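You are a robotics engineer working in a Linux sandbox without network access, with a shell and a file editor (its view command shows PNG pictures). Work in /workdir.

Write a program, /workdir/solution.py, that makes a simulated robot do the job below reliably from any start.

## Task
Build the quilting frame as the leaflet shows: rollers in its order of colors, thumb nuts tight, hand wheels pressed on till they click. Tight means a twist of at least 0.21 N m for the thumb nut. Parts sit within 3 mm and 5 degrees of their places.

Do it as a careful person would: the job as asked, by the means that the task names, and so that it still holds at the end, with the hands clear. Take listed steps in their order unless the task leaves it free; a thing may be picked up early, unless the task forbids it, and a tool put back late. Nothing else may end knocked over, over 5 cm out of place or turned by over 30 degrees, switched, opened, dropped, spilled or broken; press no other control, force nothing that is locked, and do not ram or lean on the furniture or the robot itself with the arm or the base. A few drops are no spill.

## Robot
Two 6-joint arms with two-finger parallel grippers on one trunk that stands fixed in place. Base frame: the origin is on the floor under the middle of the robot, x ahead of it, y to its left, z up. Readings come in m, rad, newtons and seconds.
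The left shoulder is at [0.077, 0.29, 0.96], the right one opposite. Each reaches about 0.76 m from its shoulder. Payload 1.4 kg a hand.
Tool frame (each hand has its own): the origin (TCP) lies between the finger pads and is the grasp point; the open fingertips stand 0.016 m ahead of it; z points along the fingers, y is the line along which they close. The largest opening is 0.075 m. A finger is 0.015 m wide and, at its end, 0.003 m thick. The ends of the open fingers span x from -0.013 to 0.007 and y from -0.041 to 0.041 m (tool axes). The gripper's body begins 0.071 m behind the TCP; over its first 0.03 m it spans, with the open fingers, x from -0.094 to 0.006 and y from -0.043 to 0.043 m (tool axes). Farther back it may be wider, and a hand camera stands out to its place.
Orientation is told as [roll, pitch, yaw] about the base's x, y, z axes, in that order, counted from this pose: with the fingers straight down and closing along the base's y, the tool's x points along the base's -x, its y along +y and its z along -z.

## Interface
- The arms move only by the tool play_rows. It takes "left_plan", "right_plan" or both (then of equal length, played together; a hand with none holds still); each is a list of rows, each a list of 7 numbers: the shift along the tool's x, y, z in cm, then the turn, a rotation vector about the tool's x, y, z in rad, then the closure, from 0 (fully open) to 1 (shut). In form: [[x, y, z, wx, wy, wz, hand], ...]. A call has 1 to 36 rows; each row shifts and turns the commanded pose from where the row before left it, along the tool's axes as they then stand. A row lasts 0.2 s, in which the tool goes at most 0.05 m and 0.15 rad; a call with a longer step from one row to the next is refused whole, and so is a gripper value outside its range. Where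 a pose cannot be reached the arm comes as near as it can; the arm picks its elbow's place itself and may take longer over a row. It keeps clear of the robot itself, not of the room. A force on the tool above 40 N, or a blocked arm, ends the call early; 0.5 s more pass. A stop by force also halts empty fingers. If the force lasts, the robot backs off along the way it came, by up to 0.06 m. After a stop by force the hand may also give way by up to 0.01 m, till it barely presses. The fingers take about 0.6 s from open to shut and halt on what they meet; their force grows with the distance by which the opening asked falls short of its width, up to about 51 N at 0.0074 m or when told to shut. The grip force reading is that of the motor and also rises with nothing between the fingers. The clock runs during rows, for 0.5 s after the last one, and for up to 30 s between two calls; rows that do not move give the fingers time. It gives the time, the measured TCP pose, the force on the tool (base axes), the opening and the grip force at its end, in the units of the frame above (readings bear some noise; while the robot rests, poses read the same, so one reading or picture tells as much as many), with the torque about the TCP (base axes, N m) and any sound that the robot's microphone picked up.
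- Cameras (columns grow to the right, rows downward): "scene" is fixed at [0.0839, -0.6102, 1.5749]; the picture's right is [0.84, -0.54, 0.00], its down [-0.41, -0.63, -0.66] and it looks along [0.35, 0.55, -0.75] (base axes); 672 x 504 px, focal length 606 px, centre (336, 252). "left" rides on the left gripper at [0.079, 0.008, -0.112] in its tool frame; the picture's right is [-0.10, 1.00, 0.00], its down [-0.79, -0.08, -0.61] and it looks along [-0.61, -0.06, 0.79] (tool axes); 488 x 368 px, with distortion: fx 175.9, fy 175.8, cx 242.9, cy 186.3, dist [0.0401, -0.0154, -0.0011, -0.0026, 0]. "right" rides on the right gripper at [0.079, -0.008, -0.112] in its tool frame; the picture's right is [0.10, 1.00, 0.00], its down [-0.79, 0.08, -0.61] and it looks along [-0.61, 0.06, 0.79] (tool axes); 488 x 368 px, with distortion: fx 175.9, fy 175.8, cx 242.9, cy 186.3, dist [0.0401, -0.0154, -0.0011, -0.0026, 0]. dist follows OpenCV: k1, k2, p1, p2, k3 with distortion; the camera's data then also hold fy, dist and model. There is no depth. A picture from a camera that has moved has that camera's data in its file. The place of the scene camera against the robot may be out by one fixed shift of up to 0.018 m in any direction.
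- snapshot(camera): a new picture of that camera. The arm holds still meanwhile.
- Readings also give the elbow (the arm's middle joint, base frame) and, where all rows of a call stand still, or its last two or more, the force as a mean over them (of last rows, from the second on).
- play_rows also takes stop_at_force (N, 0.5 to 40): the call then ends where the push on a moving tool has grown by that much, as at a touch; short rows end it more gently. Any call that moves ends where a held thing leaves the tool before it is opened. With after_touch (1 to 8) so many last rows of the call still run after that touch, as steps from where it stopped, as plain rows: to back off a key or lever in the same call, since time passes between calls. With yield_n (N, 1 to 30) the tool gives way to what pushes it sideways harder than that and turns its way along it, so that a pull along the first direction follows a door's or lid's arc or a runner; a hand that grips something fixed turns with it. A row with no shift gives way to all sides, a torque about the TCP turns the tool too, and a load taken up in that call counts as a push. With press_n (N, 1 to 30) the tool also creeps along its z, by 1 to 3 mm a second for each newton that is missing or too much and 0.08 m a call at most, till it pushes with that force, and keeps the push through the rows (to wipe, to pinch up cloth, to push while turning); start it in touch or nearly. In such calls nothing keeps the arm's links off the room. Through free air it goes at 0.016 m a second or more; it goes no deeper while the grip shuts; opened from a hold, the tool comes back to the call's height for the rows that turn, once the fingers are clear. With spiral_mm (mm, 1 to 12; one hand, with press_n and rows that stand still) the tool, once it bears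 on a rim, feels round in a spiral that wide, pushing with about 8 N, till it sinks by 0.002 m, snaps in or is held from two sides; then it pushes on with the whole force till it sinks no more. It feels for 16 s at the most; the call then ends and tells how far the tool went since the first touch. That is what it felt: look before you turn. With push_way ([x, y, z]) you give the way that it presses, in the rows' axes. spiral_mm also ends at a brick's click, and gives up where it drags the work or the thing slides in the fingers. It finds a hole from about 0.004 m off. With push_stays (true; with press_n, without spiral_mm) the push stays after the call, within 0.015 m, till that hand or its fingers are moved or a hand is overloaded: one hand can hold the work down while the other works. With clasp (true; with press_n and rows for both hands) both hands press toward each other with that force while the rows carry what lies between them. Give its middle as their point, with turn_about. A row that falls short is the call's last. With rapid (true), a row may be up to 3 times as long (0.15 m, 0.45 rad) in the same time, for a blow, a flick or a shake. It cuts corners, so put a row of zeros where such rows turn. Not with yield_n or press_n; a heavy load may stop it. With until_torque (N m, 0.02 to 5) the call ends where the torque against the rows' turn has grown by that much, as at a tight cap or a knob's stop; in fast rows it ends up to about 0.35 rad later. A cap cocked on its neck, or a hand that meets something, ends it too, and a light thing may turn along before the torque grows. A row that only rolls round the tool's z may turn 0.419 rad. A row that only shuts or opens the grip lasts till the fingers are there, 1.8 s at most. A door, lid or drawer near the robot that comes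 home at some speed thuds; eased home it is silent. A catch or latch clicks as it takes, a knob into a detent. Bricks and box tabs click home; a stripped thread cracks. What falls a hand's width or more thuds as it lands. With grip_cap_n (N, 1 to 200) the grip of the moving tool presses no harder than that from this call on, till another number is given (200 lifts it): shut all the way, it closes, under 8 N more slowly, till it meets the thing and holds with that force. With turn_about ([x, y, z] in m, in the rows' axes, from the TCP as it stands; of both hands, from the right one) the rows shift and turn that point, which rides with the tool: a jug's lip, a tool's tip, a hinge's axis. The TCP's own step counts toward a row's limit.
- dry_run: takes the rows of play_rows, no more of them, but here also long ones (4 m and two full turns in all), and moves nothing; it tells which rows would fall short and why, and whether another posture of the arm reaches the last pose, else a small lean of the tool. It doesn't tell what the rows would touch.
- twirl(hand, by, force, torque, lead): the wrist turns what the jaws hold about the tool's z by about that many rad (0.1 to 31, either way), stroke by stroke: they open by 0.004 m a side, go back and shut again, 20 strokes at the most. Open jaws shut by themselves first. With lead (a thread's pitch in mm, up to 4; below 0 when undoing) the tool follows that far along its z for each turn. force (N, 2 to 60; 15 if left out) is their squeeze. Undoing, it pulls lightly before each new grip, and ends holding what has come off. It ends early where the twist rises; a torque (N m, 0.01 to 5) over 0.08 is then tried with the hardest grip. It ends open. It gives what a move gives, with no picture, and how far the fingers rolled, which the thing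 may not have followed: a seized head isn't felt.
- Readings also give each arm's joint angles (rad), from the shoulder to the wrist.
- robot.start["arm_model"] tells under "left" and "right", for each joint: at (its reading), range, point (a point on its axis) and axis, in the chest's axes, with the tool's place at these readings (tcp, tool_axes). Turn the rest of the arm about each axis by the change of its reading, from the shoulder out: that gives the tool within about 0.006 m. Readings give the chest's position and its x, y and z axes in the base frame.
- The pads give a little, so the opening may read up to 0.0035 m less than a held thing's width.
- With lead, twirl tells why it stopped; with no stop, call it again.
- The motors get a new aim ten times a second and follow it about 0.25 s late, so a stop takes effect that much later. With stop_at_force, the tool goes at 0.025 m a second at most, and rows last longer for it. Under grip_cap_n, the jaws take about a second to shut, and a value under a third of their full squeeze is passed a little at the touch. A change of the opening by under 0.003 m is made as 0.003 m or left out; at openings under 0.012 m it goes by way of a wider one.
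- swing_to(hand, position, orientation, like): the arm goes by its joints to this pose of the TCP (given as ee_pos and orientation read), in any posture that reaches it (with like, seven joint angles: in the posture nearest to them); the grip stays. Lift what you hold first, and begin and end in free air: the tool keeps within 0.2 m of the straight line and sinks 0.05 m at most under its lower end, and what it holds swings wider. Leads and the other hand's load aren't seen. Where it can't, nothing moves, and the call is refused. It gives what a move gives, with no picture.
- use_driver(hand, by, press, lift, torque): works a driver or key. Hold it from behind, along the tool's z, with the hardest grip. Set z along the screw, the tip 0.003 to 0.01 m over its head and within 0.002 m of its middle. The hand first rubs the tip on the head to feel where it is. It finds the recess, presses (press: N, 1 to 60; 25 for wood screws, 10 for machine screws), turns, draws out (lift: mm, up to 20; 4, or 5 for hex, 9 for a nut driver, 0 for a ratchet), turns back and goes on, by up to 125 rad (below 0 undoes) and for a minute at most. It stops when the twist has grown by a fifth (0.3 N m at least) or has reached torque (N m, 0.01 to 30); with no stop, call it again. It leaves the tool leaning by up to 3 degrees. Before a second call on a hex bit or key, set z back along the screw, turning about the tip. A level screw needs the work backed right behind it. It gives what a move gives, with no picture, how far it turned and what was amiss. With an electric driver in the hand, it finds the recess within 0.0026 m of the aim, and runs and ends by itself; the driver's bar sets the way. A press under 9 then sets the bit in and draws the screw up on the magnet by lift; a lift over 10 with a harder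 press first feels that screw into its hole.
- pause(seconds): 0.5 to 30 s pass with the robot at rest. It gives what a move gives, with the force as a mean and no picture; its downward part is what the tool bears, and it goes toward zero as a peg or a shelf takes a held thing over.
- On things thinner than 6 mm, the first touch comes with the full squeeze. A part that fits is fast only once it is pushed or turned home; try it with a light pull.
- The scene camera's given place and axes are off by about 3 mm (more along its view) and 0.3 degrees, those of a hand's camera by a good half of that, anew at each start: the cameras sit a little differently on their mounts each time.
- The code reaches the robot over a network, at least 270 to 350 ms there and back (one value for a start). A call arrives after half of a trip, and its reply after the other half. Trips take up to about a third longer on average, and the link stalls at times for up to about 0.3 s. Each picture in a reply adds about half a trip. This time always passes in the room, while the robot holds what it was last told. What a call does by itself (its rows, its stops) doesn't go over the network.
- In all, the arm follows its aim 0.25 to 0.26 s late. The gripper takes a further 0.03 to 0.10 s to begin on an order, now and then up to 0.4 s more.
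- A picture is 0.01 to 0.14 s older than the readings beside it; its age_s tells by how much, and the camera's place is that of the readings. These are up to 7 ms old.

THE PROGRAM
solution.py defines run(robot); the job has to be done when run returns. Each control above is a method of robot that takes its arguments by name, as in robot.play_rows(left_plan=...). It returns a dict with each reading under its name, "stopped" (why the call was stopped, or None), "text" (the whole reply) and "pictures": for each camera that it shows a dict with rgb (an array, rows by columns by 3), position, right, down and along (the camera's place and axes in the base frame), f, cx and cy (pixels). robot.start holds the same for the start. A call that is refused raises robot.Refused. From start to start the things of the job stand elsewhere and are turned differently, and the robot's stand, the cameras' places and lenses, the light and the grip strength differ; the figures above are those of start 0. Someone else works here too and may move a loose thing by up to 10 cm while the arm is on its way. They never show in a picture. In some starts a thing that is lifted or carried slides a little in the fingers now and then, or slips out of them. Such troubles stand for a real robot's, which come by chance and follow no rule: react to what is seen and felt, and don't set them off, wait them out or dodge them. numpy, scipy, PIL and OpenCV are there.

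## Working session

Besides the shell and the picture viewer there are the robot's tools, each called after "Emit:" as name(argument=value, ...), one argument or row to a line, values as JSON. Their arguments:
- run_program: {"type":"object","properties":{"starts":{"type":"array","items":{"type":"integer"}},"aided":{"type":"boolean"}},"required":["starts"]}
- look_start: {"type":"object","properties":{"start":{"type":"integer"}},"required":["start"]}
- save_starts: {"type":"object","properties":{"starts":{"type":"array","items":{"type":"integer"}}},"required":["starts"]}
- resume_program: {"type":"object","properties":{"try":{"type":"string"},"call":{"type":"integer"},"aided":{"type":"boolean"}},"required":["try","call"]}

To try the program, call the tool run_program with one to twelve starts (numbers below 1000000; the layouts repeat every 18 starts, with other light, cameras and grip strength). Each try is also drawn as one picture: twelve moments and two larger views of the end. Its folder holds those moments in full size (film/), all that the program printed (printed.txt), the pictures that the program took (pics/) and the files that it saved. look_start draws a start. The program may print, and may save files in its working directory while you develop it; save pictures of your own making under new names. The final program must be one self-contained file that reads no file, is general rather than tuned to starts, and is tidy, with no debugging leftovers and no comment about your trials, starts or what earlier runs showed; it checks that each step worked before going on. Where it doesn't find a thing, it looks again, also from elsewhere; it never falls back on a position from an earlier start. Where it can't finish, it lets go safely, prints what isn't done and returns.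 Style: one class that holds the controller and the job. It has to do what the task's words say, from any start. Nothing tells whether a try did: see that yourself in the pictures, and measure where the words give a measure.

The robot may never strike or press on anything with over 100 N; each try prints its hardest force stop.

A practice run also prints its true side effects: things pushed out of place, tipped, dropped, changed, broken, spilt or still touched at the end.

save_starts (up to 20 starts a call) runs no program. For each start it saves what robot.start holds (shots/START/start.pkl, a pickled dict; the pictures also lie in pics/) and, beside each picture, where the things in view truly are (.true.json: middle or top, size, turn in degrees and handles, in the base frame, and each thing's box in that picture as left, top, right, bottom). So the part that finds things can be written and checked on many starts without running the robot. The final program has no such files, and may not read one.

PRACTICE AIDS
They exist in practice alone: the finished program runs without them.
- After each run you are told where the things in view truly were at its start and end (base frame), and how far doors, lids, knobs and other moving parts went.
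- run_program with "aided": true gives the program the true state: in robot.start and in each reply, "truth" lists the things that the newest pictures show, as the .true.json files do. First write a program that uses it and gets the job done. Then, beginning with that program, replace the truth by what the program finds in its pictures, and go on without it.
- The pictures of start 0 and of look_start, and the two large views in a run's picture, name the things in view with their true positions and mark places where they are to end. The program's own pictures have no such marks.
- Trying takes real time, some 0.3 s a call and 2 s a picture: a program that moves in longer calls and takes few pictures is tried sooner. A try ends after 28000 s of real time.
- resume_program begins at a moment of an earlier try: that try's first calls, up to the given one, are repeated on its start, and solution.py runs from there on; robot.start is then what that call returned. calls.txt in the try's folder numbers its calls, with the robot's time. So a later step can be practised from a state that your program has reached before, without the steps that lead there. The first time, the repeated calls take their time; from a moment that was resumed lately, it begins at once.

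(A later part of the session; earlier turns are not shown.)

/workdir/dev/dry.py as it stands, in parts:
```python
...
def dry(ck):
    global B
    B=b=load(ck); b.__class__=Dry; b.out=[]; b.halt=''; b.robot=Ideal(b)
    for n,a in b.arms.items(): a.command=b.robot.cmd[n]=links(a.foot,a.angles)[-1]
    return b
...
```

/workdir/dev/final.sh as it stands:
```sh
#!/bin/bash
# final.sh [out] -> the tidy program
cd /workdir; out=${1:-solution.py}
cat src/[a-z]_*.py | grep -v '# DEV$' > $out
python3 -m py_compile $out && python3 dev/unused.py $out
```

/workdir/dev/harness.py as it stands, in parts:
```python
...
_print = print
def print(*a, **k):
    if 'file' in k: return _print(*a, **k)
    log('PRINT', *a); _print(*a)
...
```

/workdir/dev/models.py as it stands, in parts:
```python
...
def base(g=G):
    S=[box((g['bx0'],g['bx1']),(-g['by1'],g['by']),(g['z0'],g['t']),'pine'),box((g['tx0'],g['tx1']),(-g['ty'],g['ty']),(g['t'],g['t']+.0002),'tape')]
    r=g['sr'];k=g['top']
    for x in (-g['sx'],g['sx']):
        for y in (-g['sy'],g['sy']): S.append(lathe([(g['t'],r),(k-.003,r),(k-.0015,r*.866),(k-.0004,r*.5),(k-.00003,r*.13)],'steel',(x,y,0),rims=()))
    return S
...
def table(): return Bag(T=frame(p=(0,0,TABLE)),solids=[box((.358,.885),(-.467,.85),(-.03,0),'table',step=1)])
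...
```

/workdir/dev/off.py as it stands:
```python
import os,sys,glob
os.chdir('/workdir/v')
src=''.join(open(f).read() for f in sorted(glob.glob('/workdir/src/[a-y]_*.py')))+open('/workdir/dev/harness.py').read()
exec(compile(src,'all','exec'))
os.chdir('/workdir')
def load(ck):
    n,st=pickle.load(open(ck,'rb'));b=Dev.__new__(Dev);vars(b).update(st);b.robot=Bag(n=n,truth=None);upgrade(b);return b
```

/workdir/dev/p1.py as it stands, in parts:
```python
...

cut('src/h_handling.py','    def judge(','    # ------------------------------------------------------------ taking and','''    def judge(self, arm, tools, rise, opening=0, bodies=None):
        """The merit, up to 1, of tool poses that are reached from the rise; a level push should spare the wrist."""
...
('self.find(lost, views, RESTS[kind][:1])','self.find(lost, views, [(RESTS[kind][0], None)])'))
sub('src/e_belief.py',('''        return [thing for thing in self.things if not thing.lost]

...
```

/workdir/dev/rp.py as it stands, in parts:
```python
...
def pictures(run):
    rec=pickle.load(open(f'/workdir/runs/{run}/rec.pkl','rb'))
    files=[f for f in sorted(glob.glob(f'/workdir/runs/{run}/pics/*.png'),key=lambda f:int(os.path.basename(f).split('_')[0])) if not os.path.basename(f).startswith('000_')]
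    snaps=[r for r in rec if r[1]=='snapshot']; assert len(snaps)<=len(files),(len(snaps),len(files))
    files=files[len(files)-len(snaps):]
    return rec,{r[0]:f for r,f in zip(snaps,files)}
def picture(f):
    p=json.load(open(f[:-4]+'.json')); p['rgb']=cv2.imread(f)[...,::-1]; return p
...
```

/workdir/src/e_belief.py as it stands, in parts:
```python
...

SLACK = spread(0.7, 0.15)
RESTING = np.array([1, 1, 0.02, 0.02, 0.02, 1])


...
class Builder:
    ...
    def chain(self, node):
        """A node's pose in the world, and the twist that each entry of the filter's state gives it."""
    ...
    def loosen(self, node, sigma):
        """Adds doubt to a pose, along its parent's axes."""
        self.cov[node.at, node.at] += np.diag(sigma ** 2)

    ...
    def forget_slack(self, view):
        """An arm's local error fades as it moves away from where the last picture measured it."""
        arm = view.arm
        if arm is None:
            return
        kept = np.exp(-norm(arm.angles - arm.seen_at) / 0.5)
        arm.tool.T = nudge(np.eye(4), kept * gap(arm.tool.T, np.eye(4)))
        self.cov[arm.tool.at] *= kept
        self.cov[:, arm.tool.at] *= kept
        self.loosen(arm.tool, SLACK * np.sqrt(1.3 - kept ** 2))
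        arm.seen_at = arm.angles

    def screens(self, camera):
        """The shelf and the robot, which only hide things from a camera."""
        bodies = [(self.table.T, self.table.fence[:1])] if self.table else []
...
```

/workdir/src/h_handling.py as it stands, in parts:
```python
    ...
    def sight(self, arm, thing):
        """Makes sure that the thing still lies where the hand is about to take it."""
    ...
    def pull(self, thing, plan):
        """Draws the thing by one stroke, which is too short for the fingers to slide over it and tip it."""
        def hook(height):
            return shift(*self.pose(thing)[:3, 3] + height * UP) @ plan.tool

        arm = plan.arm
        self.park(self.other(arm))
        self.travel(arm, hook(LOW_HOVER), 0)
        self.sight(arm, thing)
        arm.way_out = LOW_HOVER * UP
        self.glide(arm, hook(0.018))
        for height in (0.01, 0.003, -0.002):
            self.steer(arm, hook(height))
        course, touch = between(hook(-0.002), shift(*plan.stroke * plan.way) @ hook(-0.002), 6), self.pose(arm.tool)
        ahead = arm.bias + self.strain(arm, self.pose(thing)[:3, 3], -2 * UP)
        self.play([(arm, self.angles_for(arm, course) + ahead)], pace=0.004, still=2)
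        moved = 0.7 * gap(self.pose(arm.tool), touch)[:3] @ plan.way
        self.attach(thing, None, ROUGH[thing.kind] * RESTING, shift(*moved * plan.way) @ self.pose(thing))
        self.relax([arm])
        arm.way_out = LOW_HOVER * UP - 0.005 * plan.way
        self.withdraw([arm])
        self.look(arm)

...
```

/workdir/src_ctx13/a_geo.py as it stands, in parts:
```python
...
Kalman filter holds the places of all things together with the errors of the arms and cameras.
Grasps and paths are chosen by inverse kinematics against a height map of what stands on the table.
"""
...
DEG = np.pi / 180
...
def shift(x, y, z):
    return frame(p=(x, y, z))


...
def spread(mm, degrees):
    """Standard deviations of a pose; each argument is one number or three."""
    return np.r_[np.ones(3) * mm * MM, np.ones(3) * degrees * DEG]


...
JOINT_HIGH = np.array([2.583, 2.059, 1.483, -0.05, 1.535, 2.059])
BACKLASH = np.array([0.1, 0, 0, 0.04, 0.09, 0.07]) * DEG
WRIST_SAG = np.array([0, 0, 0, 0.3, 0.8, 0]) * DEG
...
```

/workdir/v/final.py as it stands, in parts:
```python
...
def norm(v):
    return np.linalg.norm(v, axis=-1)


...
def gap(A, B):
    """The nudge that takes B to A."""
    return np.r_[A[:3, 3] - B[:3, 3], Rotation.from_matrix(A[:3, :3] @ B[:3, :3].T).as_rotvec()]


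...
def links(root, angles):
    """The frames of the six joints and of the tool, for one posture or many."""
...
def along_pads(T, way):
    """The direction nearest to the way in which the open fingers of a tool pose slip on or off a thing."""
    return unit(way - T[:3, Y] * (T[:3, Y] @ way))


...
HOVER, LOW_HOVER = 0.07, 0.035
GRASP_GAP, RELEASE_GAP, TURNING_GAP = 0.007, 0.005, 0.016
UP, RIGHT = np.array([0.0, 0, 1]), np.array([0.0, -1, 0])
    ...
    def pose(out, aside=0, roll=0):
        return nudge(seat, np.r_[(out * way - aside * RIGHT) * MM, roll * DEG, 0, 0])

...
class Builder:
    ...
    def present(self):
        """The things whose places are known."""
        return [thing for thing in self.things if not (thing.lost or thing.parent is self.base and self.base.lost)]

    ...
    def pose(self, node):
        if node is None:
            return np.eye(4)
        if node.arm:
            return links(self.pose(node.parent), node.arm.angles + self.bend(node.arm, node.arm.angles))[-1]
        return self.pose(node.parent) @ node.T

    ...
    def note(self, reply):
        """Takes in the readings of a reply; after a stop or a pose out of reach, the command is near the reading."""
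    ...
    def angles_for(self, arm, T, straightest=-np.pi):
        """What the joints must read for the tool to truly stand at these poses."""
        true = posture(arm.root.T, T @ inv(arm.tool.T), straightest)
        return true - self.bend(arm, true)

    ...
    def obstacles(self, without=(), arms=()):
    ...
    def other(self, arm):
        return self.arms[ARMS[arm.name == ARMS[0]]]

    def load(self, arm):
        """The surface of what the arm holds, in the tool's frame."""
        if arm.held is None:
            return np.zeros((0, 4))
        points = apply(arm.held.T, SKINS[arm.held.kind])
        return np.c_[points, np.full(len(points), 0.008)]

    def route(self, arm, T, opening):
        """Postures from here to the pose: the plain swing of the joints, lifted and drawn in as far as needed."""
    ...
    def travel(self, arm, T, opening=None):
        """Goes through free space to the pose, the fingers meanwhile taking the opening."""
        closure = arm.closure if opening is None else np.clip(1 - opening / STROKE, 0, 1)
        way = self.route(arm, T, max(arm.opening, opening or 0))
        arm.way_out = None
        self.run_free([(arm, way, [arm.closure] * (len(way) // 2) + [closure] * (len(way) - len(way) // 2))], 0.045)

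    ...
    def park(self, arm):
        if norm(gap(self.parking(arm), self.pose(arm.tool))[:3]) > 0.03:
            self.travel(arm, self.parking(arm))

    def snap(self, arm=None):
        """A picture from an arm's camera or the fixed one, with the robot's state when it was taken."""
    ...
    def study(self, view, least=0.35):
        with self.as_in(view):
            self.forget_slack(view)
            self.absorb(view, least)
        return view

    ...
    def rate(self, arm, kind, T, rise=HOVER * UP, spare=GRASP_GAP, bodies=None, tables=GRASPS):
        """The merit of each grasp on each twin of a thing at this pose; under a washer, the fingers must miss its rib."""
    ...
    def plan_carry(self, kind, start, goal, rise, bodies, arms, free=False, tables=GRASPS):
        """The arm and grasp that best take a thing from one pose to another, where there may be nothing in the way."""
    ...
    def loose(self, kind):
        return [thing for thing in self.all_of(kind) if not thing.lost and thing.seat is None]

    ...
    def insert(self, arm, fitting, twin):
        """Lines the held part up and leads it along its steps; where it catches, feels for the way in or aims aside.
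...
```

```bash
cd /workdir; cp -r src src_ctx14; cat > /tmp/e.py <<'E'
import sys; sys.path.insert(0,'dev'); from ed import *
sub('src/a_geo.py', ("BACKLASH = np.array([0.1, 0, 0, 0.04, 0.09, 0.07]) * DEG", "BACKLASH = np.array([0.13, 0.05, 0.02, 0.02, 0.06, 0.08]) * DEG"),
    ("against a height map of what stands on the table", "against the solids of all that stands on the table"))
sub('src/e_belief.py', ('''        """An arm's local error fades as it moves away from where the last picture measured it."""''',
 '''        """An arm's local error fades as it moves away from where the last picture measured it, and its gears shift."""'''),
("""        self.loosen(arm.tool, SLACK * np.sqrt(1.3 - kept ** 2))
""", """        self.loosen(arm.tool, SLACK * np.sqrt(1.3 - kept ** 2))
        _, effect = self.chain(arm.tool)
        shifts = np.linalg.solve(effect[:, arm.tool.at], effect[:, arm.joints.at]) * WOBBLE * (kept < 0.999)
        self.cov[arm.tool.at, arm.tool.at] += shifts @ shifts.T
"""),
("SLACK = spread(0.7, 0.15)\n", "SLACK = spread(0.7, 0.15)\nWOBBLE = np.array([0.06, 0.12, 0.06, 0.06, 0.06, 0.06]) * DEG\n"))
sub('src/h_handling.py', ("""        self.travel(arm, hook(LOW_HOVER), 0)
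        self.sight(arm, thing)
""", """        self.travel(arm, hook(LOW_HOVER), 0)
        arm.seen_at = arm.angles
        self.loosen(arm.tool, 6 * SLACK)
        self.sight(arm, thing)
"""))
E
python3 /tmp/e.py; cat > dev/q50.py <<'E'
exec(open('/workdir/dev/rp.py').read())
run, ck, a, z = sys.argv[1], sys.argv[2], int(sys.argv[3]), int(sys.argv[4])
E
grep -n "CHECKPOINT" runs/030_start86/log.txt | head -12; ls dev/q*.py | tr '\n' ' '; grep -l Replay dev/q*.py
```

```text
79:[33 t=104 w=238] CHECKPOINT survey
143:[86 t=258 w=367] CHECKPOINT k1
183:[119 t=330 w=432] CHECKPOINT k2
240:[175 t=454 w=566] CHECKPOINT k3
278:[205 t=517 w=633] CHECKPOINT k4
317:[236 t=581 w=701] CHECKPOINT k5
386:[307 t=740 w=890] CHECKPOINT k6
438:[353 t=829 w=991] CHECKPOINT k7
473:[383 t=890 w=1074] CHECKPOINT k8
619:[501 t=1112 w=1444] CHECKPOINT k9
651:[527 t=1164 w=1525] CHECKPOINT k10
683:[553 t=1217 w=1605] CHECKPOINT k11
dev/q1.py dev/q10.py dev/q11.py dev/q12.py dev/q13.py dev/q14.py dev/q15.py dev/q16.py dev/q17.py dev/q18.py dev/q19.py dev/q2.py dev/q20.py dev/q21.py dev/q22.py dev/q23.py dev/q24.py dev/q25.py dev/q26.py dev/q27.py dev/q28.py dev/q29.py dev/q3.py dev/q30.py dev/q31.py dev/q32.py dev/q33.py dev/q34.py dev/q35.py dev/q36.py dev/q37.py dev/q38.py dev/q39.py dev/q4.py dev/q40.py dev/q41.py dev/q42.py dev/q43.py dev/q44.py dev/q45.py dev/q46.py dev/q47.py dev/q48.py dev/q49.py dev/q5.py dev/q50.py dev/q6.py dev/q7.py dev/q8.py dev/q9.py dev/q24.py
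dev/q26.py
dev/q32.py
dev/q35.py
```

```bash
cd /workdir; cat > dev/q50.py <<'E'
exec(open('/workdir/dev/rp.py').read())
run, ck, z = sys.argv[1], sys.argv[2], int(sys.argv[3])
rec, pics = pictures(run)
for name_, B, W in (('old', np.array([.1, 0, 0, .04, .09, .07]) * DEG, 0 * WOBBLE), ('back', BACKLASH, 0 * WOBBLE), ('new', BACKLASH, WOBBLE)):
    BACKLASH, WOBBLE = B, W
    b = load(f'runs/{run}/{ck}.pkl'); b.save_views = False; b.say = lambda *a: None; b.robot.rec = []; out = []
    for t in b.loose('washer'): t.lost = True
    for n, name, kw, r in rec:
        if not b.robot.n < n <= z: continue
        if name == 'play_rows': b.note(r); continue
        b.robot.snapshot = lambda camera: {'pictures': {camera: picture(pics[n])}}
        v = b.snap(b.arms.get(kw['camera'])); A = v.T; b.study(v); P = b.present()
        out.append('%d:%.2f(%.1f)' % (n, sum(t.match * t.shown for t in P) / sum(t.shown for t in P), norm(gap(v.T, A)[:3]) * 1e3))
    print(name_, ' '.join(out))
E
python3 dev/q50.py 030_start86 ck_k8 500; grep -n "CHECKPOINT\|PUT" runs/030_start90/log.txt | tail -5
```

```text
old 385:0.64(1.9) 388:0.60(0.4) 393:0.70(0.2) 395:0.72(0.7) 398:0.66(1.0) 407:0.58(2.1) 409:0.19(0.2) 412:0.69(1.7) 418:0.58(0.5) 420:0.70(2.5) 423:0.64(1.8) 432:0.55(1.4) 434:0.37(2.9) 437:0.26(0.1) 444:0.57(2.2) 448:0.62(1.5) 454:0.63(0.3) 456:0.68(1.2) 458:0.62(0.5) 459:0.80(0.1) 461:0.67(0.8) 464:0.61(0.3) 469:0.70(0.4) 471:0.70(1.4) 474:0.71(1.4) 483:0.58(1.1) 485:0.68(3.0) 488:0.25(0.0) 496:0.63(2.1) 498:0.63(1.3)
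back 385:0.65(1.6) 388:0.60(0.4) 393:0.70(0.2) 395:0.73(0.7) 398:0.66(0.9) 407:0.59(1.9) 409:0.33(0.2) 412:0.69(1.7) 418:0.58(0.5) 420:0.70(2.3) 423:0.43(1.6) 432:0.55(1.7) 434:0.32(0.2) 437:0.68(1.1) 444:0.57(0.7) 448:0.62(1.6) 454:0.63(0.4) 456:0.70(1.5) 458:0.63(0.6) 459:0.80(0.1) 461:0.68(0.7) 464:0.61(0.3) 469:0.70(0.2) 471:0.70(1.4) 474:0.53(1.6) 483:0.58(1.4) 485:0.68(3.0) 488:0.25(0.0) 496:0.62(2.0) 498:0.63(1.1)
new 385:0.65(1.6) 388:0.60(0.7) 393:0.69(0.4) 395:0.72(0.7) 398:0.66(0.9) 407:0.59(1.8) 409:0.69(3.2) 412:0.69(2.5) 418:0.58(0.5) 420:0.71(2.1) 423:0.68(1.6) 432:0.56(1.3) 434:0.69(3.1) 437:0.67(2.0) 444:0.56(0.7) 448:0.62(1.9) 454:0.64(0.6) 456:0.69(1.5) 458:0.62(0.4) 459:0.80(0.1) 461:0.68(0.7) 464:0.60(0.2) 469:0.70(0.1) 471:0.71(1.5) 474:0.71(2.0) 483:0.59(1.0) 485:0.71(2.7) 488:0.70(1.9) 496:0.62(0.3) 498:0.64(1.1)
733:[715 t=1767 w=2060] CHECKPOINT drag715
738:[715 t=1767 w=2108] PUT washer [-0.093 -0.1    0.087]
740:[715 t=1767 w=2113] CHECKPOINT drag715
745:[715 t=1767 w=2159] PUT washer [-0.093 -0.1    0.087]
747:[715 t=1767 w=2163] CHECKPOINT drag715
```

```bash
cd /workdir
while pgrep -f dev/dry.py >/dev/null; do sleep 10; done; cut -c1-330 v/dall.out
```

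```text
runs/028_start54/ck_survey.pkl calls 577 t 1672 cpu 176
   ch:r0.78/50 ch:r0.79/25 
   SL(0.52,-0.04,-18 m0.35) or:l0.53/18 wh:l0.68/15 bl:l0.65/22 
   SL(0.48,-0.04,0 m0.64) ra:r0.86/30 ra:r0.86/0 wa:l1.00/50 wa:l0.98/55 wa:l1.00/40 wa:l1.00/45 
   SL(0.48,-0.04,0 m1.10) nu:r1.00/45 l100/40 nu:r1.00/50 l230/0 
   SL(0.52,-0.12,-24 m1.37) nu:r1.00/20 r140/25 nu:r1.00/0 r230/0 
   SL(0.55,-0.02,5 m0.38) wh:l0.83/30 S(0.41,-0.18) wh:r0.80/25 back+ wh:l0.83/30 S(0.41,-0.18) wh:r0.81/25 back+ wh:l0.85/45 S(0.41,-0.18) wh:r0.80/25 back+ [The quilting frame is built.]
runs/028_start55/ck_survey.pkl calls 594 t 1722 cpu 206
   ch:r0.78/55 ch:r0.79/20 
   SL(0.52,-0.03,-18 m0.55) or:l0.68/14 wh:l0.81/10 bl:l0.88/14 
   SL(0.51,-0.03,-9 m0.41) ra:r0.86/45 ra:r0.85/15 wa:l1.00/35 wa:l0.95/55 wa:l0.99/0 wa:l0.26/35 
   SL(0.49,-0.01,9 m1.14) nu:r1.00/50 l120/35 nu:r1.00/15 l230/0 
   SL(0.47,-0.08,-0 m1.03) nu:r1.00/25 r130/35 nu:r0.52/55 r220/0 
   SL(0.53,-0.01,-3 m0.39) wh:l0.94/25 S(0.40,0.18) wh:r0.75/30 back+ wh:l0.86/40 S(0.40,0.18) wh:r0.75/30 back+ wh:l0.94/20 S(0.40,0.18) wh:r0.73/30 back+ [The quilting frame is built.]
runs/028_start56/ck_survey.pkl calls 598 t 1743 cpu 93
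   ch:r0.78/55 ch:r0.79/25 
   SL(0.53,-0.04,-18 m0.55) or:l0.79/11 wh:l0.80/15 bl:l0.83/22 
   SL(0.50,-0.04,-9 m0.66) ra:r0.86/40 ra:r0.86/15 wa:l1.00/35 wa:l1.00/55 wa:l1.00/25 wa:l1.00/50 
   SL(0.50,-0.02,9 m1.15) nu:r1.00/50 l120/35 nu:r1.00/15 l230/0 
   SL(0.51,-0.12,-18 m1.30) nu:r1.00/20 r150/35 nu:r1.00/45 r230/0 
   SL(0.56,-0.01,-2 m0.39) wh:l0.96/30 S(0.41,0.13) wh:r0.88/20 back+ wh:l0.97/25 S(0.41,0.13) wh:r0.88/20 back+ wh:l0.85/50 S(0.41,0.13) wh:r0.87/20 back+ [The quilting frame is built.]
runs/028_start57/ck_survey.pkl calls 579 t 1686 cpu 67
   ch:r0.78/55 ch:r0.79/20 
   SL(0.53,-0.03,-24 m0.67) or:l0.92/20 wh:l0.90/20 bl:l0.88/20 
   SL(0.51,-0.03,-9 m0.65) ra:r0.86/35 ra:r0.85/5 wa:l1.00/35 wa:l1.00/55 wa:l1.00/20 wa:l1.00/45 
   SL(0.53,-0.01,26 m1.23) nu:r1.00/45 l130/30 nu:r1.00/5 l230/0 
   SL(0.53,-0.06,-24 m1.69) nu:r1.00/50 r160/10 nu:r1.00/45 r230/0 
   SL(0.56,0.01,1 m0.40) wh:r0.54/45 back+ wh:l0.85/35 S(0.45,-0.19) wh:r0.87/20 back+ wh:l0.93/20 S(0.42,0.17) wh:r0.76/30 back+ [The quilting frame is built.]
runs/028_start58/ck_survey.pkl calls 633 t 1826 cpu 91
   ch:r0.38/55 ch:r0.79/20 
   SL(0.52,-0.03,-18 m0.33) or:l0.82/18 wh:l0.90/15 bl:l0.37/18 
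   SL(0.49,-0.01,0 m0.62) ra:r0.85/35 ra:r0.85/5 wa:l1.00/35 wa:l0.93/55 wa:l1.00/25 wa:l0.78/30 Pr21/70 Pr26/60 Pr26/55 Pr26/50 
   SL(0.48,0.01,-0 m1.12) nu:r1.00/50 l120/40 nu:r1.00/20 l220/0 
   SL(0.48,-0.11,0 m1.24) nu:r1.00/20 r140/35 nu:r1.00/50 r230/0 
   SL(0.54,-0.01,-7 m0.40) wh:l0.79/30 S(0.41,-0.19) wh:r0.89/15 back+ wh:l0.79/30 S(0.41,-0.19) wh:r0.89/15 back+ wh:l0.84/50 S(0.45,-0.25) wh:r0.78/25 back+ [The quilting frame is built.]
runs/028_start59/ck_survey.pkl calls 598 t 1743 cpu 88
   ch:r0.74/50 ch:r0.79/20 
   SL(0.53,-0.03,-18 m0.72) or:l0.92/10 wh:l0.91/5 bl:l0.88/11 
   SL(0.50,-0.03,-9 m0.65) ra:r0.85/40 ra:r0.85/10 wa:l1.00/45 wa:l0.99/55 wa:l1.00/30 wa:l1.00/25 
   SL(0.50,-0.01,9 m1.08) nu:r1.00/45 l120/40 nu:r1.00/20 l230/0 
   SL(0.51,-0.11,-18 m1.49) nu:r1.00/15 r150/20 nu:r1.00/50 r230/0 
   SL(0.56,-0.00,1 m0.39) wh:l0.95/30 S(0.41,-0.00) wh:r0.86/20 back+ wh:l0.95/25 S(0.41,-0.00) wh:r0.86/20 back+ wh:l0.85/45 S(0.41,-0.00) wh:r0.80/25 back+ [The quilting frame is built.]
runs/028_start60/ck_survey.pkl calls 617 t 1787 cpu 94
   ch:r0.78/55 ch:r0.79/25 
   SL(0.50,-0.03,-18 m0.46) or:l0.53/20 wh:l0.68/20 bl:l0.70/20 
   SL(0.47,-0.03,0 m0.64) ra:r0.85/35 ra:r0.85/15 wa:l1.00/30 wa:l1.00/55 wa:l1.00/30 wa:l1.00/45 Pr26/65 Pr26/70 Pr26/50 
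   SL(0.47,-0.03,0 m1.10) nu:r1.00/50 l100/40 nu:r1.00/50 l220/0 
   SL(0.50,-0.13,-18 m1.17) nu:r1.00/20 r130/35 nu:r1.00/0 r230/0 Pl26/55 Pl26/55 
   SL(0.53,-0.03,-3 m0.39) wh:l0.95/30 S(0.40,0.17) wh:r0.69/35 back+ wh:l0.95/25 S(0.40,0.17) wh:r0.69/35 back+ wh:l0.86/50 S(0.40,0.17) wh:r0.69/35 back+ [The quilting frame is built.]
runs/027_start43/ck_survey.pkl calls 575 t 1685 cpu 84
   ch:r0.78/50 ch:r0.79/20 
   SL(0.51,-0.04,-18 m0.50) or:l0.66/14 wh:l0.80/14 bl:l0.88/14 
   SL(0.51,-0.04,-18 m0.75) ra:r0.86/45 ra:r0.85/0 wa:l1.00/45 wa:l0.83/55 wa:l1.00/30 wa:l1.00/40 
   SL(0.51,-0.04,18 m1.02) nu:r1.00/45 l120/40 nu:r1.00/5 l220/0 
   SL(0.51,-0.12,-18 m1.48) nu:r1.00/25 r150/20 nu:r1.00/40 r230/0 
   SL(0.56,-0.02,2 m0.38) wh:l0.93/25 S(0.40,-0.06) wh:r0.82/25 back+ wh:l0.85/25 S(0.40,-0.06) wh:r0.81/25 back+ wh:l0.93/25 S(0.40,-0.06) wh:r0.81/25 back+ [The quilting frame is built.]
runs/028_start62/ck_survey.pkl calls 591 t 1709 cpu 94
   ch:r0.78/55 ch:r0.79/20 
   SL(0.51,-0.00,-18 m0.72) or:l0.92/14 wh:l0.91/10 bl:l0.88/10 
   SL(0.50,-0.02,-9 m0.66) ra:r0.86/40 ra:r0.85/5 wa:l1.00/40 wa:l1.00/55 wa:l1.00/0 wa:l1.00/30 
   SL(0.50,-0.00,9 m1.08) nu:r1.00/50 l120/40 nu:r1.00/30 l230/0 
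   SL(0.51,-0.10,-24 m1.60) nu:r1.00/50 r160/15 nu:r1.00/15 r230/0 
   SL(0.54,-0.00,-2 m0.39) wh:l0.75/35 S(0.40,-0.19) wh:r0.87/20 back+ wh:l0.75/35 S(0.40,-0.19) wh:r0.86/20 back+ wh:l0.76/50 S(0.44,-0.25) wh:r0.76/25 back+ [The quilting frame is built.]
runs/027_start45/ck_survey.pkl calls 593 t 1724 cpu 100
   ch:r0.78/50 ch:r0.79/20 
   SL(0.51,-0.01,-24 m0.69) or:l0.92/25 wh:l0.91/20 bl:l0.88/20 
   SL(0.50,-0.01,-9 m0.55) ra:r0.85/45 ra:r0.85/30 wa:l1.00/35 wa:l1.00/55 wa:l1.00/5 wa:l0.73/50 
   SL(0.48,0.01,0 m1.10) nu:r1.00/50 l120/40 nu:r1.00/20 l220/0 
   SL(0.51,-0.11,-24 m1.63) nu:r1.00/15 r160/10 nu:r1.00/0 r230/0 
   SL(0.54,-0.01,-1 m0.39) wh:l0.93/25 S(0.41,0.18) wh:r0.75/30 back+ wh:l0.86/30 S(0.41,0.18) wh:r0.75/30 back+ wh:l0.94/20 S(0.41,0.18) wh:r0.75/30 back+ [The quilting frame is built.]
runs/028_start64/ck_survey.pkl calls 600 t 1732 cpu 156
   ch:r0.78/50 ch:r0.79/15 
   SL(0.53,-0.03,-18 m0.70) or:l0.89/14 wh:l0.91/5 bl:l0.88/11 
   SL(0.50,-0.05,-9 m0.67) ra:r0.86/30 ra:r0.86/5 wa:l1.00/40 wa:l0.95/55 wa:l1.00/30 wa:l0.99/40 
   SL(0.50,-0.01,9 m1.20) nu:r1.00/45 l120/30 nu:r1.00/50 l230/0 
   SL(0.51,-0.11,-18 m1.61) nu:r1.00/15 r160/15 nu:r1.00/0 r230/0 
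   SL(0.54,-0.01,-2 m0.39) wh:l0.77/35 S(0.40,-0.19) wh:r0.87/20 back+ wh:l0.77/35 S(0.40,-0.19) wh:r0.87/20 back+ wh:l0.80/50 S(0.45,-0.25) wh:r0.79/25 back+ [The quilting frame is built.]
runs/x83/ck_survey.pkl calls 214 t 565 cpu 54
   ch:r0.78/0 ch:r0.79/0 
   SL(0.55,-0.02,-3 m0.97) or:r0.98/0 wh:r0.97/14 bl:r0.98/10 
   SL(0.55,-0.02,-3 m0.26) ra:r0.85/0 ra:r0.85/0 wa:r0.89/55 wa:r0.84/55 wa:l1.00/50 [Mishap: the left arm finds no free way.] wa:l1.00/50 [Mishap: the left arm finds no free way.] wa:l1.00/50 [Mishap: the left arm finds no free way.] [Giving up: enough.] [Not done: washer, washer, nut, nut, nut, nut, wheel, wheel, wheel.]
runs/028_start66/ck_survey.pkl calls 596 t 1736 cpu 181
   ch:r0.78/55 ch:r0.79/25 
   SL(0.53,-0.02,-18 m0.71) or:l0.92/10 wh:l0.91/10 bl:l0.88/10 
   SL(0.52,-0.04,-9 m0.66) ra:r0.85/40 ra:r0.85/15 wa:l1.00/35 wa:l0.97/55 wa:l1.00/0 wa:l1.00/25 
   SL(0.51,-0.02,18 m1.19) nu:r1.00/50 l140/40 nu:r1.00/15 l230/0 
   SL(0.52,-0.10,-24 m1.46) nu:r1.00/15 r150/20 nu:r1.00/0 r220/0 
   SL(0.56,0.01,1 m0.39) wh:l0.96/30 S(0.41,0.05) wh:r0.84/20 back+ wh:l0.94/20 S(0.41,0.05) wh:r0.81/20 back+ wh:l0.86/30 S(0.41,0.05) wh:r0.80/25 back+ [The quilting frame is built.]
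runs/024_start13/ck_survey.pkl calls 595 t 1721 cpu 147
   ch:r0.78/55 ch:r0.79/15 
   SL(0.52,-0.00,-18 m0.73) or:l0.90/14 wh:l0.90/10 bl:l0.88/14 
   SL(0.51,-0.01,-9 m0.46) ra:r0.85/45 ra:r0.85/10 wa:l1.00/35 wa:l1.00/55 wa:l0.99/0 wa:l0.35/35 
   SL(0.52,-0.03,26 m1.16) nu:r1.00/45 l130/35 nu:r1.00/10 l220/0 
   SL(0.52,-0.08,-24 m1.39) nu:r1.00/35 r150/25 nu:r1.00/45 r220/0 
   SL(0.54,-0.00,-4 m0.39) wh:l0.83/35 S(0.41,-0.19) wh:r0.89/15 back+ wh:l0.83/35 S(0.41,-0.19) wh:r0.88/15 back+ wh:l0.83/35 S(0.41,-0.19) wh:r0.78/25 back+ [The quilting frame is built.]
runs/024_start14/ck_survey.pkl calls 609 t 1780 cpu 155
   ch:r0.77/15 S(0.41,-0.07) ch:l0.79/25 ch:r0.79/30 
   SL(0.53,-0.03,-24 m0.69) or:l0.93/14 wh:l0.91/10 bl:l0.89/10 
   SL(0.50,-0.05,-9 m0.64) ra:r0.86/40 ra:r0.86/5 wa:l1.00/35 wa:l1.00/55 wa:l1.00/20 wa:l0.41/20 
   SL(0.50,-0.01,9 m1.21) nu:r0.98/50 l140/40 nu:r1.00/20 l230/0 
   SL(0.51,-0.11,-18 m1.21) nu:r1.00/20 r130/30 nu:r1.00/30 r220/0 
   SL(0.57,-0.01,1 m0.39) wh:l0.93/30 S(0.41,0.05) wh:r0.86/20 back+ wh:l0.97/30 S(0.41,0.05) wh:r0.86/20 back+ wh:l0.94/20 S(0.41,0.05) wh:r0.86/20 back+ [The quilting frame is built.]
runs/027_start51/ck_survey.pkl calls 583 t 1697 cpu 121
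   ch:r0.78/50 ch:r0.79/25 
   SL(0.51,-0.01,-18 m0.24) or:l0.50/22 wh:l0.70/18 bl:l0.39/18 
   SL(0.48,-0.01,0 m0.64) ra:r0.86/30 ra:r0.85/5 wa:l1.00/35 wa:l0.95/55 wa:l0.99/20 wa:l0.98/55 
   SL(0.48,-0.01,0 m1.04) nu:r1.00/45 l100/45 nu:r1.00/15 l220/0 
   SL(0.51,-0.09,-18 m1.61) nu:r1.00/30 r160/20 nu:r1.00/40 r230/0 
   SL(0.56,0.01,4 m0.39) wh:l0.92/25 S(0.41,-0.01) wh:r0.86/20 back+ wh:l0.94/20 S(0.41,-0.01) wh:r0.84/20 back+ wh:l0.86/35 S(0.41,-0.01) wh:r0.80/25 back+ [The quilting frame is built.]
runs/027_start52/ck_survey.pkl calls 591 t 1717 cpu 87
   ch:r0.78/50 ch:r0.79/20 
   SL(0.52,-0.01,-18 m0.59) or:l0.78/22 wh:l0.90/20 bl:l0.85/18 
   SL(0.51,-0.01,-9 m0.46) ra:r0.86/45 ra:r0.85/0 wa:l1.00/40 wa:l1.00/55 wa:l0.99/0 wa:l0.35/35 
   SL(0.48,0.01,0 m1.10) nu:r1.00/45 l120/40 nu:r1.00/20 l220/0 
   SL(0.51,-0.11,-18 m1.49) nu:r1.00/15 r150/20 nu:r1.00/50 r230/0 
   SL(0.55,-0.01,-1 m0.39) wh:l0.83/35 S(0.41,-0.18) wh:r0.86/20 back+ wh:l0.83/35 S(0.41,-0.18) wh:r0.82/20 back+ wh:l0.97/25 S(0.41,0.18) wh:r0.76/30 back+ [The quilting frame is built.]
runs/027_start53/ck_survey.pkl calls 590 t 1717 cpu 106
   ch:r0.78/55 ch:r0.79/20 
   SL(0.51,-0.01,-18 m0.59) or:l0.78/22 wh:l0.91/15 bl:l0.88/18 
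   SL(0.51,-0.01,-9 m0.20) ra:r0.85/45 ra:r0.85/0 wa:l1.00/40 wa:l1.00/55 wa:l0.99/5 wa:l0.55/30 
   SL(0.48,0.01,0 m1.09) nu:r1.00/45 l120/40 nu:r1.00/20 l220/0 
   SL(0.51,-0.08,-18 m1.56) nu:r1.00/15 r160/20 nu:r0.69/50 r230/0 
   SL(0.55,-0.00,-4 m0.39) wh:l0.94/25 S(0.40,-0.00) wh:r0.89/15 back+ wh:l0.95/20 S(0.40,-0.00) wh:r0.89/15 back+ wh:l0.86/30 S(0.40,0.12) wh:r0.77/25 back+ [The quilting frame is built.]
```

```bash
cd /workdir; cat dev/dry.py; cat v/dry_x83.txt; grep -n "TAKE\|SLIDE\|PRINT\|SETDOWN" runs/029_start83/log.txt | cut -c1-170 | head -40; grep -n "TAKE\|SLIDE\|PRINT\|SETDOWN" runs/030_start101/log.txt | cut -c1-170 | head -24
```

```text
exec(open('/workdir/dev/off.py').read())
# the whole job on an ideal robot without pictures: checks the planning only
class Ideal:
    Refused=RuntimeError
    def __init__(s,b): s.b=b; s.n=0; s.rec=[]; s.truth=None; s.t=0; s.cmd={n:a.command.copy() for n,a in b.arms.items()}; s.open={n:a.opening for n,a in b.arms.items()}; s.worst=[]
    def play_rows(s,**kw):
        b=s.b; s.n+=1; r={'stopped':None}; rows=0
        for n,a in b.arms.items():
            for i,row in enumerate(kw.get(n+'_plan',[])):
                rows=max(rows,i+1)
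                T=s.cmd[n]@frame(Rotation.from_rotvec(row[3:6]).as_matrix(),np.array(row[:3])/100); q=posture(a.foot,T)
                if (q>JOINT_HIGH+.02).any() or (q<JOINT_LOW-.02).any(): r[n+' hand out of reach']='x'; b.out.append('OOR%s'%q.round(2)); break
                s.cmd[n]=T; w=STROKE*(1-row[6])
                s.open[n]=w if row[6]<1 or not (a.way_out is not None and b.gripping(a) or a.held) else a.grasp.width-.001
            T=s.cmd[n]@inv(DOWN); r[n+'_ee_pos']=T[:3,3]; r[n+'_orientation']=Rotation.from_matrix(T[:3,:3]).as_euler('xyz'); r[n+'_opening']=s.open[n]
            r[n+'_ft_force']=r[n+'_wrist_torque']=np.zeros(3); r[n+'_gripper_force']=0
        s.t+=.2*rows+.9; r['t']=s.t
        if b.pressing: r['heard']='snap'
        return r
class Dry(Dev):
    pressing=False; backing=None
    def gripping(s,a): return a is not s.backing
    def say(s,*a): pass
    def checkpoint(s,n): pass
    def compare(s,t): pass
    def snap(s,arm=None): s.robot.t+=.6; return Bag(arm=arm)
    def study(s,view,least=0):
        for t in s.things: t.match,t.shown=1,50
        return view
    def look_at_held(s,arm,slide=1,far=False): return s.study(s.snap(arm))
    def back_frame(s,arm,x):
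        s.backing=arm; p=super().back_frame(arm,x); s.out.append('back-' if p is None else 'back+'); return p
    def press_wheel(s,*a):
        s.pressing=True
        try: super().press_wheel(*a)
        finally: s.pressing=False; s.backing=None
    def painted(s,*a): return 1
    def look_closely(s,t): return []
    def strain(s,*a): return np.zeros(6)
    def stroke(s,nut,plan,drag):
        s.swing(nut,plan,plan.begin,plan.end); s.k=getattr(s,'k',0)+1; nut.left=0
        if s.k%2==0: s.out.append('%s%.0f/%.0f'%(plan.arm.name[0],(plan.begin-plan.end)/DEG,np.arccos(-plan.grasp.pose[2,2])/DEG))
        s.swing(nut,plan,plan.end,plan.begin); return 0,True
    def take(s,thing,plan):
        s.out.append('%s:%s%.2f/%.0f%s'%(thing.kind[:2],plan.arm.name[0],plan.merit,np.arccos(-(s.pose(thing)@plan.start@plan.grasp.pose)[2,2])/DEG,'' if plan.grasp.width<.032 else 'w%.0f'%(plan.grasp.width*1e3))); Builder.take(s,thing,plan)
    def drag(s,t): return Builder.drag(s,t)
    def pull(s,t,p): s.out.append('P%s%.0f/%.0f'%(p.arm.name[0],p.stroke*1e3,np.arccos(-p.tool[2,2])/DEG)); s.backing=p.arm; Builder.pull(s,t,p); s.backing=None
    def set_down(s,arm,T,R): s.out.append('S(%.2f,%.2f)'%tuple(T[:2,3])); Builder.set_down(s,arm,T,R)
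    def slide_frame(s,T):
        Builder.slide_frame(s,T); P=inv(s.table.T)@s.pose(s.base); s.out.append('\n   SL(%.2f,%.2f,%.0f m%.2f)%s'%(*P[:2,3],heading(P)/DEG,s.options[0][0],'' if norm(gap(T,s.pose(s.base))[:3])<.016 else 'NOT'))
def print(*a,**k):
    if 'file' not in k: B.out.append('['+' '.join(map(str,a))+']')
    if sum('Mishap' in o for o in B.out)>2 and 'Mishap' in a[0]: raise RuntimeError('enough')
def dry(ck):
    global B
    B=b=load(ck); b.__class__=Dry; b.out=[]; b.halt=''; b.robot=Ideal(b)
    for n,a in b.arms.items(): a.command=b.robot.cmd[n]=links(a.foot,a.angles)[-1]
    return b
if __name__=='__main__':
    for ck in sys.argv[1:]:
        t0=time.time(); b=dry(ck); b.build(); _print(ck,'calls',b.robot.n,'t %.0f cpu %.0f\n  '%(b.robot.t,time.time()-t0),*b.out,flush=True)
runs/x83/ck_survey.pkl calls 214 t 565 cpu 54
   ch:r0.78/0 ch:r0.79/0 
   SL(0.55,-0.02,-3 m0.97) or:r0.98/0 wh:r0.97/14 bl:r0.98/10 
   SL(0.55,-0.02,-3 m0.26) ra:r0.85/0 ra:r0.85/0 wa:r0.89/55 wa:r0.84/55 wa:l1.00/50 [Mishap: the left arm finds no free way.] wa:l1.00/50 [Mishap: the left arm finds no free way.] wa:l1.00/50 [Mishap: the left arm finds no free way.] [Giving up: enough.] [Not done: washer, washer, nut, nut, nut, nut, wheel, wheel, wheel.]
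144:[43 t=159 w=346] TAKE cheek [ 0.272 -0.528  0.74 ] right merit 0.78 [-0.  0. 40.] w 20 tilt 0
184:[75 t=261 w=436] TAKE cheek [ 0.2   -0.538  0.74 ] right merit 0.79 [-0.  0. 40.] w 20 tilt 0
223:[107 t=329 w=536] SLIDE (array([ 0.381, -0.395]), -48) [0.97]
226:[107 t=329 w=540] TAKE orange [ 0.509 -0.265  0.76 ] right merit 0.98 [-0.  0. 10.] w 25 tilt 0
264:[137 t=401 w=602] TAKE white [ 0.585 -0.194  0.76 ] right merit 0.97 [-1.736  0.     9.848] w 25 tilt 14
302:[167 t=464 w=657] TAKE blue [ 0.547 -0.229  0.76 ] right merit 0.98 [-0.  0. 10.] w 25 tilt 10
347:PRINT Mishap: the washer is no longer in its place.
394:[285 t=798 w=977] SLIDE (array([ 0.381, -0.395]), -48) [-0.61]
397:[285 t=798 w=977] TAKE rail [ 0.09  -0.608  0.74 ] right merit 0.84 [20.  0. 19.] w 20 tilt 0
436:[317 t=897 w=1044] TAKE rail [ 0.16  -0.588  0.74 ] right merit 0.83 [20.  0. 19.] w 20 tilt 0
475:[348 t=957 w=1096] TAKE washer [ 0.647 -0.016  0.755] right merit 1.00 [-8.596  0.    17.647] w 22 tilt 50
477:PRINT Mishap: the washer is no longer in its place.
539:[450 t=1288 w=1373] TAKE washer [ 0.687 -0.052  0.755] right merit 0.98 [-8.596  0.    17.647] w 22 tilt 50
541:PRINT Mishap: the washer is no longer in its place.
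623:PRINT Mishap: no washer is to be found.
705:PRINT Mishap: no washer is to be found.
788:PRINT Mishap: no washer is to be found.
870:PRINT Mishap: no washer is to be found.
954:PRINT Mishap: no washer is to be found.
955:PRINT Giving up: no washer is to be found.
956:PRINT Not done: washer, washer, washer, washer, nut, nut, nut, nut, wheel, wheel, wheel.
81:[31 t=87 w=231] TAKE cheek [ 0.279 -0.526  0.74 ] right merit 0.78 [-0.  0. 40.] w 20 tilt 0
121:[63 t=174 w=302] TAKE cheek [ 0.207 -0.536  0.74 ] right merit 0.79 [-0.  0. 40.] w 20 tilt 0
160:[95 t=237 w=380] SLIDE (array([ 0.387, -0.392]), -47) [0.97]
163:[95 t=237 w=382] TAKE orange [ 0.515 -0.262  0.76 ] right merit 0.98 [-0.  0. 10.] w 25 tilt 0
201:[125 t=303 w=436] TAKE white [ 0.59 -0.19  0.76] right merit 0.97 [-1.736  0.     9.848] w 25 tilt 14
239:[155 t=361 w=503] TAKE blue [ 0.553 -0.226  0.76 ] right merit 0.98 [-0.  0. 10.] w 25 tilt 10
279:[188 t=423 w=571] SLIDE (array([ 0.387, -0.393]), -47) [0.42]
293:[201 t=456 w=603] TAKE rail [ 0.097 -0.606  0.74 ] right merit 0.85 [20.  0. 19.] w 20 tilt 0
346:[248 t=546 w=706] TAKE rail [ 0.167 -0.586  0.74 ] right merit 0.84 [-20.   0.  19.] w 20 tilt 0
385:[279 t=600 w=774] TAKE washer [ 0.692 -0.049  0.755] right merit 1.00 [-9.792  0.    16.911] w 22 tilt 55
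417:[305 t=652 w=845] TAKE washer [ 0.652 -0.013  0.755] right merit 1.00 [-8.596  0.    17.647] w 22 tilt 50
452:[334 t=707 w=921] TAKE washer [ 0.732 -0.085  0.755] right merit 0.81 [-9.792  0.    16.911] w 22 tilt 55
484:[361 t=759 w=987] TAKE washer [0.611 0.023 0.755] right merit 0.70 [-9.792  0.    16.911] w 22 tilt 55
488:PRINT Mishap: the washer is no longer in its place.
500:[378 t=806 w=1025] TAKE washer [0.612 0.02  0.757] right merit 0.94 [-8.596  0.    17.647] w 22 tilt 44
507:PRINT Mishap: the fingers shut to 0.0000 m on the washer.
510:[389 t=826 w=1038] TAKE washer [0.612 0.02  0.757] right merit 0.94 [-8.596  0.    17.647] w 22 tilt 44
514:PRINT Mishap: the washer is no longer in its place.
526:[404 t=852 w=1068] TAKE washer [0.618 0.035 0.748] right merit 0.78 [-9.792  0.    16.911] w 22 tilt 49
533:PRINT Mishap: the fingers shut to 0.0000 m on the washer.
536:[416 t=883 w=1088] TAKE washer [0.619 0.032 0.748] right merit 0.75 [-8.596  0.    17.647] w 22 tilt 43
543:PRINT Mishap: the fingers shut to 0.0000 m on the washer.
546:[427 t=902 w=1100] TAKE washer [0.616 0.034 0.748] right merit 0.56 [-8.596  0.    17.647] w 22 tilt 44
553:PRINT Mishap: the fingers shut to 0.0000 m on the washer.
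```

```bash
cd /workdir; cat dev/q10.py; cat > dev/q51.py <<'E'
exec(open('/workdir/dev/dry.py').read().split("if __name__")[0])
b = load('v/l11.pkl'); b.__class__ = Dry
f = [f for st in b.stages for f in st if not f.done][0]; base = b.pose(b.base); goal, rise = base @ f.goal, base[:3, :3] @ f.rise
_print(f.kind, goal[:3, 3], b.table.near)
for t in b.loose(f.kind):
    for arm in b.arms.values():
        tk = b.rate(arm, t.kind, b.pose(t), bodies=b.obstacles([t])); gv = b.rate(arm, t.kind, goal, rise, RELEASE_GAP, b.obstacles([t]))
        _print(b.pose(t)[:3, 3], arm.name, '\n  take', tk.max(1).round(1), '\n  give', gv.max(1).round(1))
    p = b.plan_carry(t.kind, b.pose(t), goal, rise, b.obstacles([t]), b.arms.values()); T = b.pose(t) @ p.start @ p.grasp.pose
    _print(p.arm.name, p.merit, b.angles_for(p.arm, T) / DEG, p.arm.angles / DEG, b.angles_for(p.arm, goal @ p.goal @ p.grasp.pose) / DEG)
E
python3 dev/q10.py runs/x83/ck_survey.pkl 9 v/l11.pkl; python3 dev/q51.py
```

```text
src_=open('/workdir/dev/dry.py').read().split("if __name__")[0]; exec(src_)
b=dry(sys.argv[1]); stop=int(sys.argv[2])
class Halt(Exception): pass
def install(f):
    if sum(g.done for st in b.stages for g in st)==stop: raise Halt
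    Builder.install(b,f)
b.install=install
try: b.assemble()
except Halt: pass
del b.install; _print(*b.out); b.out=[]
st=b.__getstate__(); pickle.dump((0,st),open(sys.argv[3],'wb'))
ch:r0.78/0 ch:r0.79/0 
   SL(0.55,-0.02,-3 m0.97) or:r0.98/0 wh:r0.97/14 bl:r0.98/10 
   SL(0.55,-0.02,-3 m0.26) ra:r0.85/0 ra:r0.85/0 wa:r0.89/55 wa:r0.84/55
washer [ 0.394 -0.259  0.835] 0.3630000000000002
[ 0.648 -0.017  0.755] left 
  take [-0.5 -0.5 -0.5 -0.5 -0.5 -0.5 -0.5 -0.5 -0.5  0.2  1.   1.  -0.5 -0.5 -0.5 -0.5 -0.5  1.   1. ] 
  give [-0.5 -0.5 -0.5 -0.5 -0.5 -0.5 -0.5 -0.5 -0.5  0.8  1.   1.  -0.5 -0.5 -0.5 -0.5 -0.5  1.   1. ]
[ 0.648 -0.017  0.755] right 
  take [-0.5 -0.5 -0.5 -0.5 -0.5 -0.5 -0.5 -0.5  0.1  0.3  0.7  0.6 -0.5 -0.5 -0.5 -0.5  0.2  1.   1. ] 
  give [1. 1. 1. 1. 1. 1. 1. 1. 1. 1. 1. 1. 1. 1. 1. 1. 1. 1. 1.]
left 0.9983120606082928 [-31.346  72.644 -39.414 -82.271  12.674  10.79 ] [-44.89  -15.845  27.445 -27.188  -0.209   0.688] [-59.891  58.904 -30.721 -78.391   1.671   1.365]
[0.61  0.023 0.755] left 
  take [-0.5 -0.5 -0.5 -0.5 -0.5 -0.5 -0.5 -0.6  0.1 -0.4 -0.4 -0.3 -0.5 -0.5 -0.5 -0.5 -0.   0.6  0.6] 
  give [-0.5 -0.5 -0.5 -0.5 -0.5 -0.5 -0.5 -0.5 -0.5  0.8  1.   1.  -0.5 -0.5 -0.5 -0.5 -0.5  1.   1. ]
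[0.61  0.023 0.755] right 
  take [-0.5 -0.5 -0.5 -0.5 -0.5 -0.5 -0.5 -0.5 -0.6 -0.5 -0.4 -0.3 -0.5 -0.5 -0.5 -0.5  0.6  0.6  0.6] 
  give [1. 1. 1. 1. 1. 1. 1. 1. 1. 1. 1. 1. 1. 1. 1. 1. 1. 1. 1.]
right 0.5676103400010781 [ 28.74   67.908 -38.11  -69.48    6.653  -1.732] [ -42.078   -2.189   52.84  -104.858   12.982    2.708] [  3.609  -2.496  54.111 -91.043   7.58    0.333]
```

```bash
cd /workdir; cat >> dev/q51.py <<'E'
t = b.loose('washer')[0]; p = b.plan_carry(t.kind, b.pose(t), goal, rise, b.obstacles([t]), b.arms.values()); arm = p.arm
T = b.pose(t) @ p.start @ p.grasp.pose; way = along_pads(T, UP); H = shift(*way * HOVER / way[Z]) @ T
_room = room
def room(root, angles, opening, bodies, load=np.zeros((0, 4)), extra=0):
    r = _room(root, angles, opening, bodies, load, extra); i = r.argmin()
    per = [_room(root, angles[i:i+1], opening, [bd], load, extra)[0] for bd in bodies]
    _print(len(r), i, r[[0, i, -1]].round(2), 'body', int(np.argmin(per)), 'of', len(bodies), links(root, angles[i])[-1][:3, 3], angles[i] / DEG); return r
b.park(b.other(arm))
try: b.route(arm, H, 0.036)
except NoWay as e: _print(e)
_print([t.kind for t in b.present()], b.pose(b.other(arm).tool)[:3,3])
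E
python3 dev/q51.py | tail -10
```

```text
  give [1. 1. 1. 1. 1. 1. 1. 1. 1. 1. 1. 1. 1. 1. 1. 1. 1. 1. 1.]
left 0.9983120606082928 [-31.346  72.644 -39.414 -82.271  12.674  10.79 ] [-44.89  -15.845  27.445 -27.188  -0.209   0.688] [-59.891  58.904 -30.721 -78.391   1.671   1.365]
[0.61  0.023 0.755] left 
  take [-0.5 -0.5 -0.5 -0.5 -0.5 -0.5 -0.5 -0.6  0.1 -0.4 -0.4 -0.3 -0.5 -0.5 -0.5 -0.5 -0.   0.6  0.6] 
  give [-0.5 -0.5 -0.5 -0.5 -0.5 -0.5 -0.5 -0.5 -0.5  0.8  1.   1.  -0.5 -0.5 -0.5 -0.5 -0.5  1.   1. ]
[0.61  0.023 0.755] right 
  take [-0.5 -0.5 -0.5 -0.5 -0.5 -0.5 -0.5 -0.5 -0.6 -0.5 -0.4 -0.3 -0.5 -0.5 -0.5 -0.5  0.6  0.6  0.6] 
  give [1. 1. 1. 1. 1. 1. 1. 1. 1. 1. 1. 1. 1. 1. 1. 1. 1. 1. 1.]
right 0.5676103400010781 [ 28.74   67.908 -38.11  -69.48    6.653  -1.732] [ -42.078   -2.189   52.84  -104.858   12.982    2.708] [  3.609  -2.496  54.111 -91.043   7.58    0.333]
33 0 [1.21 1.21 1.21] body 0 of 27 [ 0.363 -0.528  0.893] [ -41.874   -0.724   52.638 -104.958   10.716    8.581]Traceback (most recent call last):
  File "/workdir/dev/q51.py", line 18, in <module>
    b.park(b.other(arm))
    ~~~~~~^^^^^^^^^^^^^^
  File "all", line 1163, in park
  File "all", line 1146, in travel
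  File "all", line 1134, in run_free
  File "all", line 1031, in play
AttributeError: 'types.SimpleNamespace' object has no attribute 'play_rows'
```

```bash
cd /workdir; sed -i "s/^b = load('v\/l11.pkl'); b.__class__ = Dry/b = dry('v\/l11.pkl')/" dev/q51.py; python3 dev/q51.py | tail -9 | cut -c1-250
```

```text
  take [-0.5 -0.5 -0.5 -0.5 -0.5 -0.5 -0.5 -0.6  0.1 -0.4 -0.4 -0.3 -0.5 -0.5 -0.5 -0.5 -0.   0.6  0.6] 
  give [-0.5 -0.5 -0.5 -0.5 -0.5 -0.5 -0.5 -0.5 -0.5  0.8  1.   1.  -0.5 -0.5 -0.5 -0.5 -0.5  1.   1. ]
[0.61  0.023 0.755] right 
  take [-0.5 -0.5 -0.5 -0.5 -0.5 -0.5 -0.5 -0.5 -0.6 -0.5 -0.4 -0.3 -0.5 -0.5 -0.5 -0.5  0.6  0.6  0.6] 
  give [1. 1. 1. 1. 1. 1. 1. 1. 1. 1. 1. 1. 1. 1. 1. 1. 1. 1. 1.]
right 0.5676103400010781 [ 28.74   67.908 -38.11  -69.48    6.653  -1.732] [ -42.078   -2.189   52.84  -104.858   12.982    2.708] [  3.609  -2.496  54.111 -91.043   7.58    0.333]
33 0 [1.21 1.21 1.21] body 0 of 27 [ 0.363 -0.528  0.893] [ -41.874   -0.724   52.638 -104.958   10.716    8.581]
55 54 [1.21 0.58 0.58] body 21 of 27 [ 0.641 -0.015  0.835] [-31.246  66.008 -42.51  -72.309  12.561  10.777]
['base', 'orange', 'blue', 'cheek', 'cheek', 'rail', 'rail', 'cradle', 'white', 'strip', 'wheel', 'wheel', 'wheel', 'nut', 'nut', 'nut', 'nut', 'washer', 'washer', 'washer', 'washer'] [ 0.218 -0.453  0.98 ]
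```

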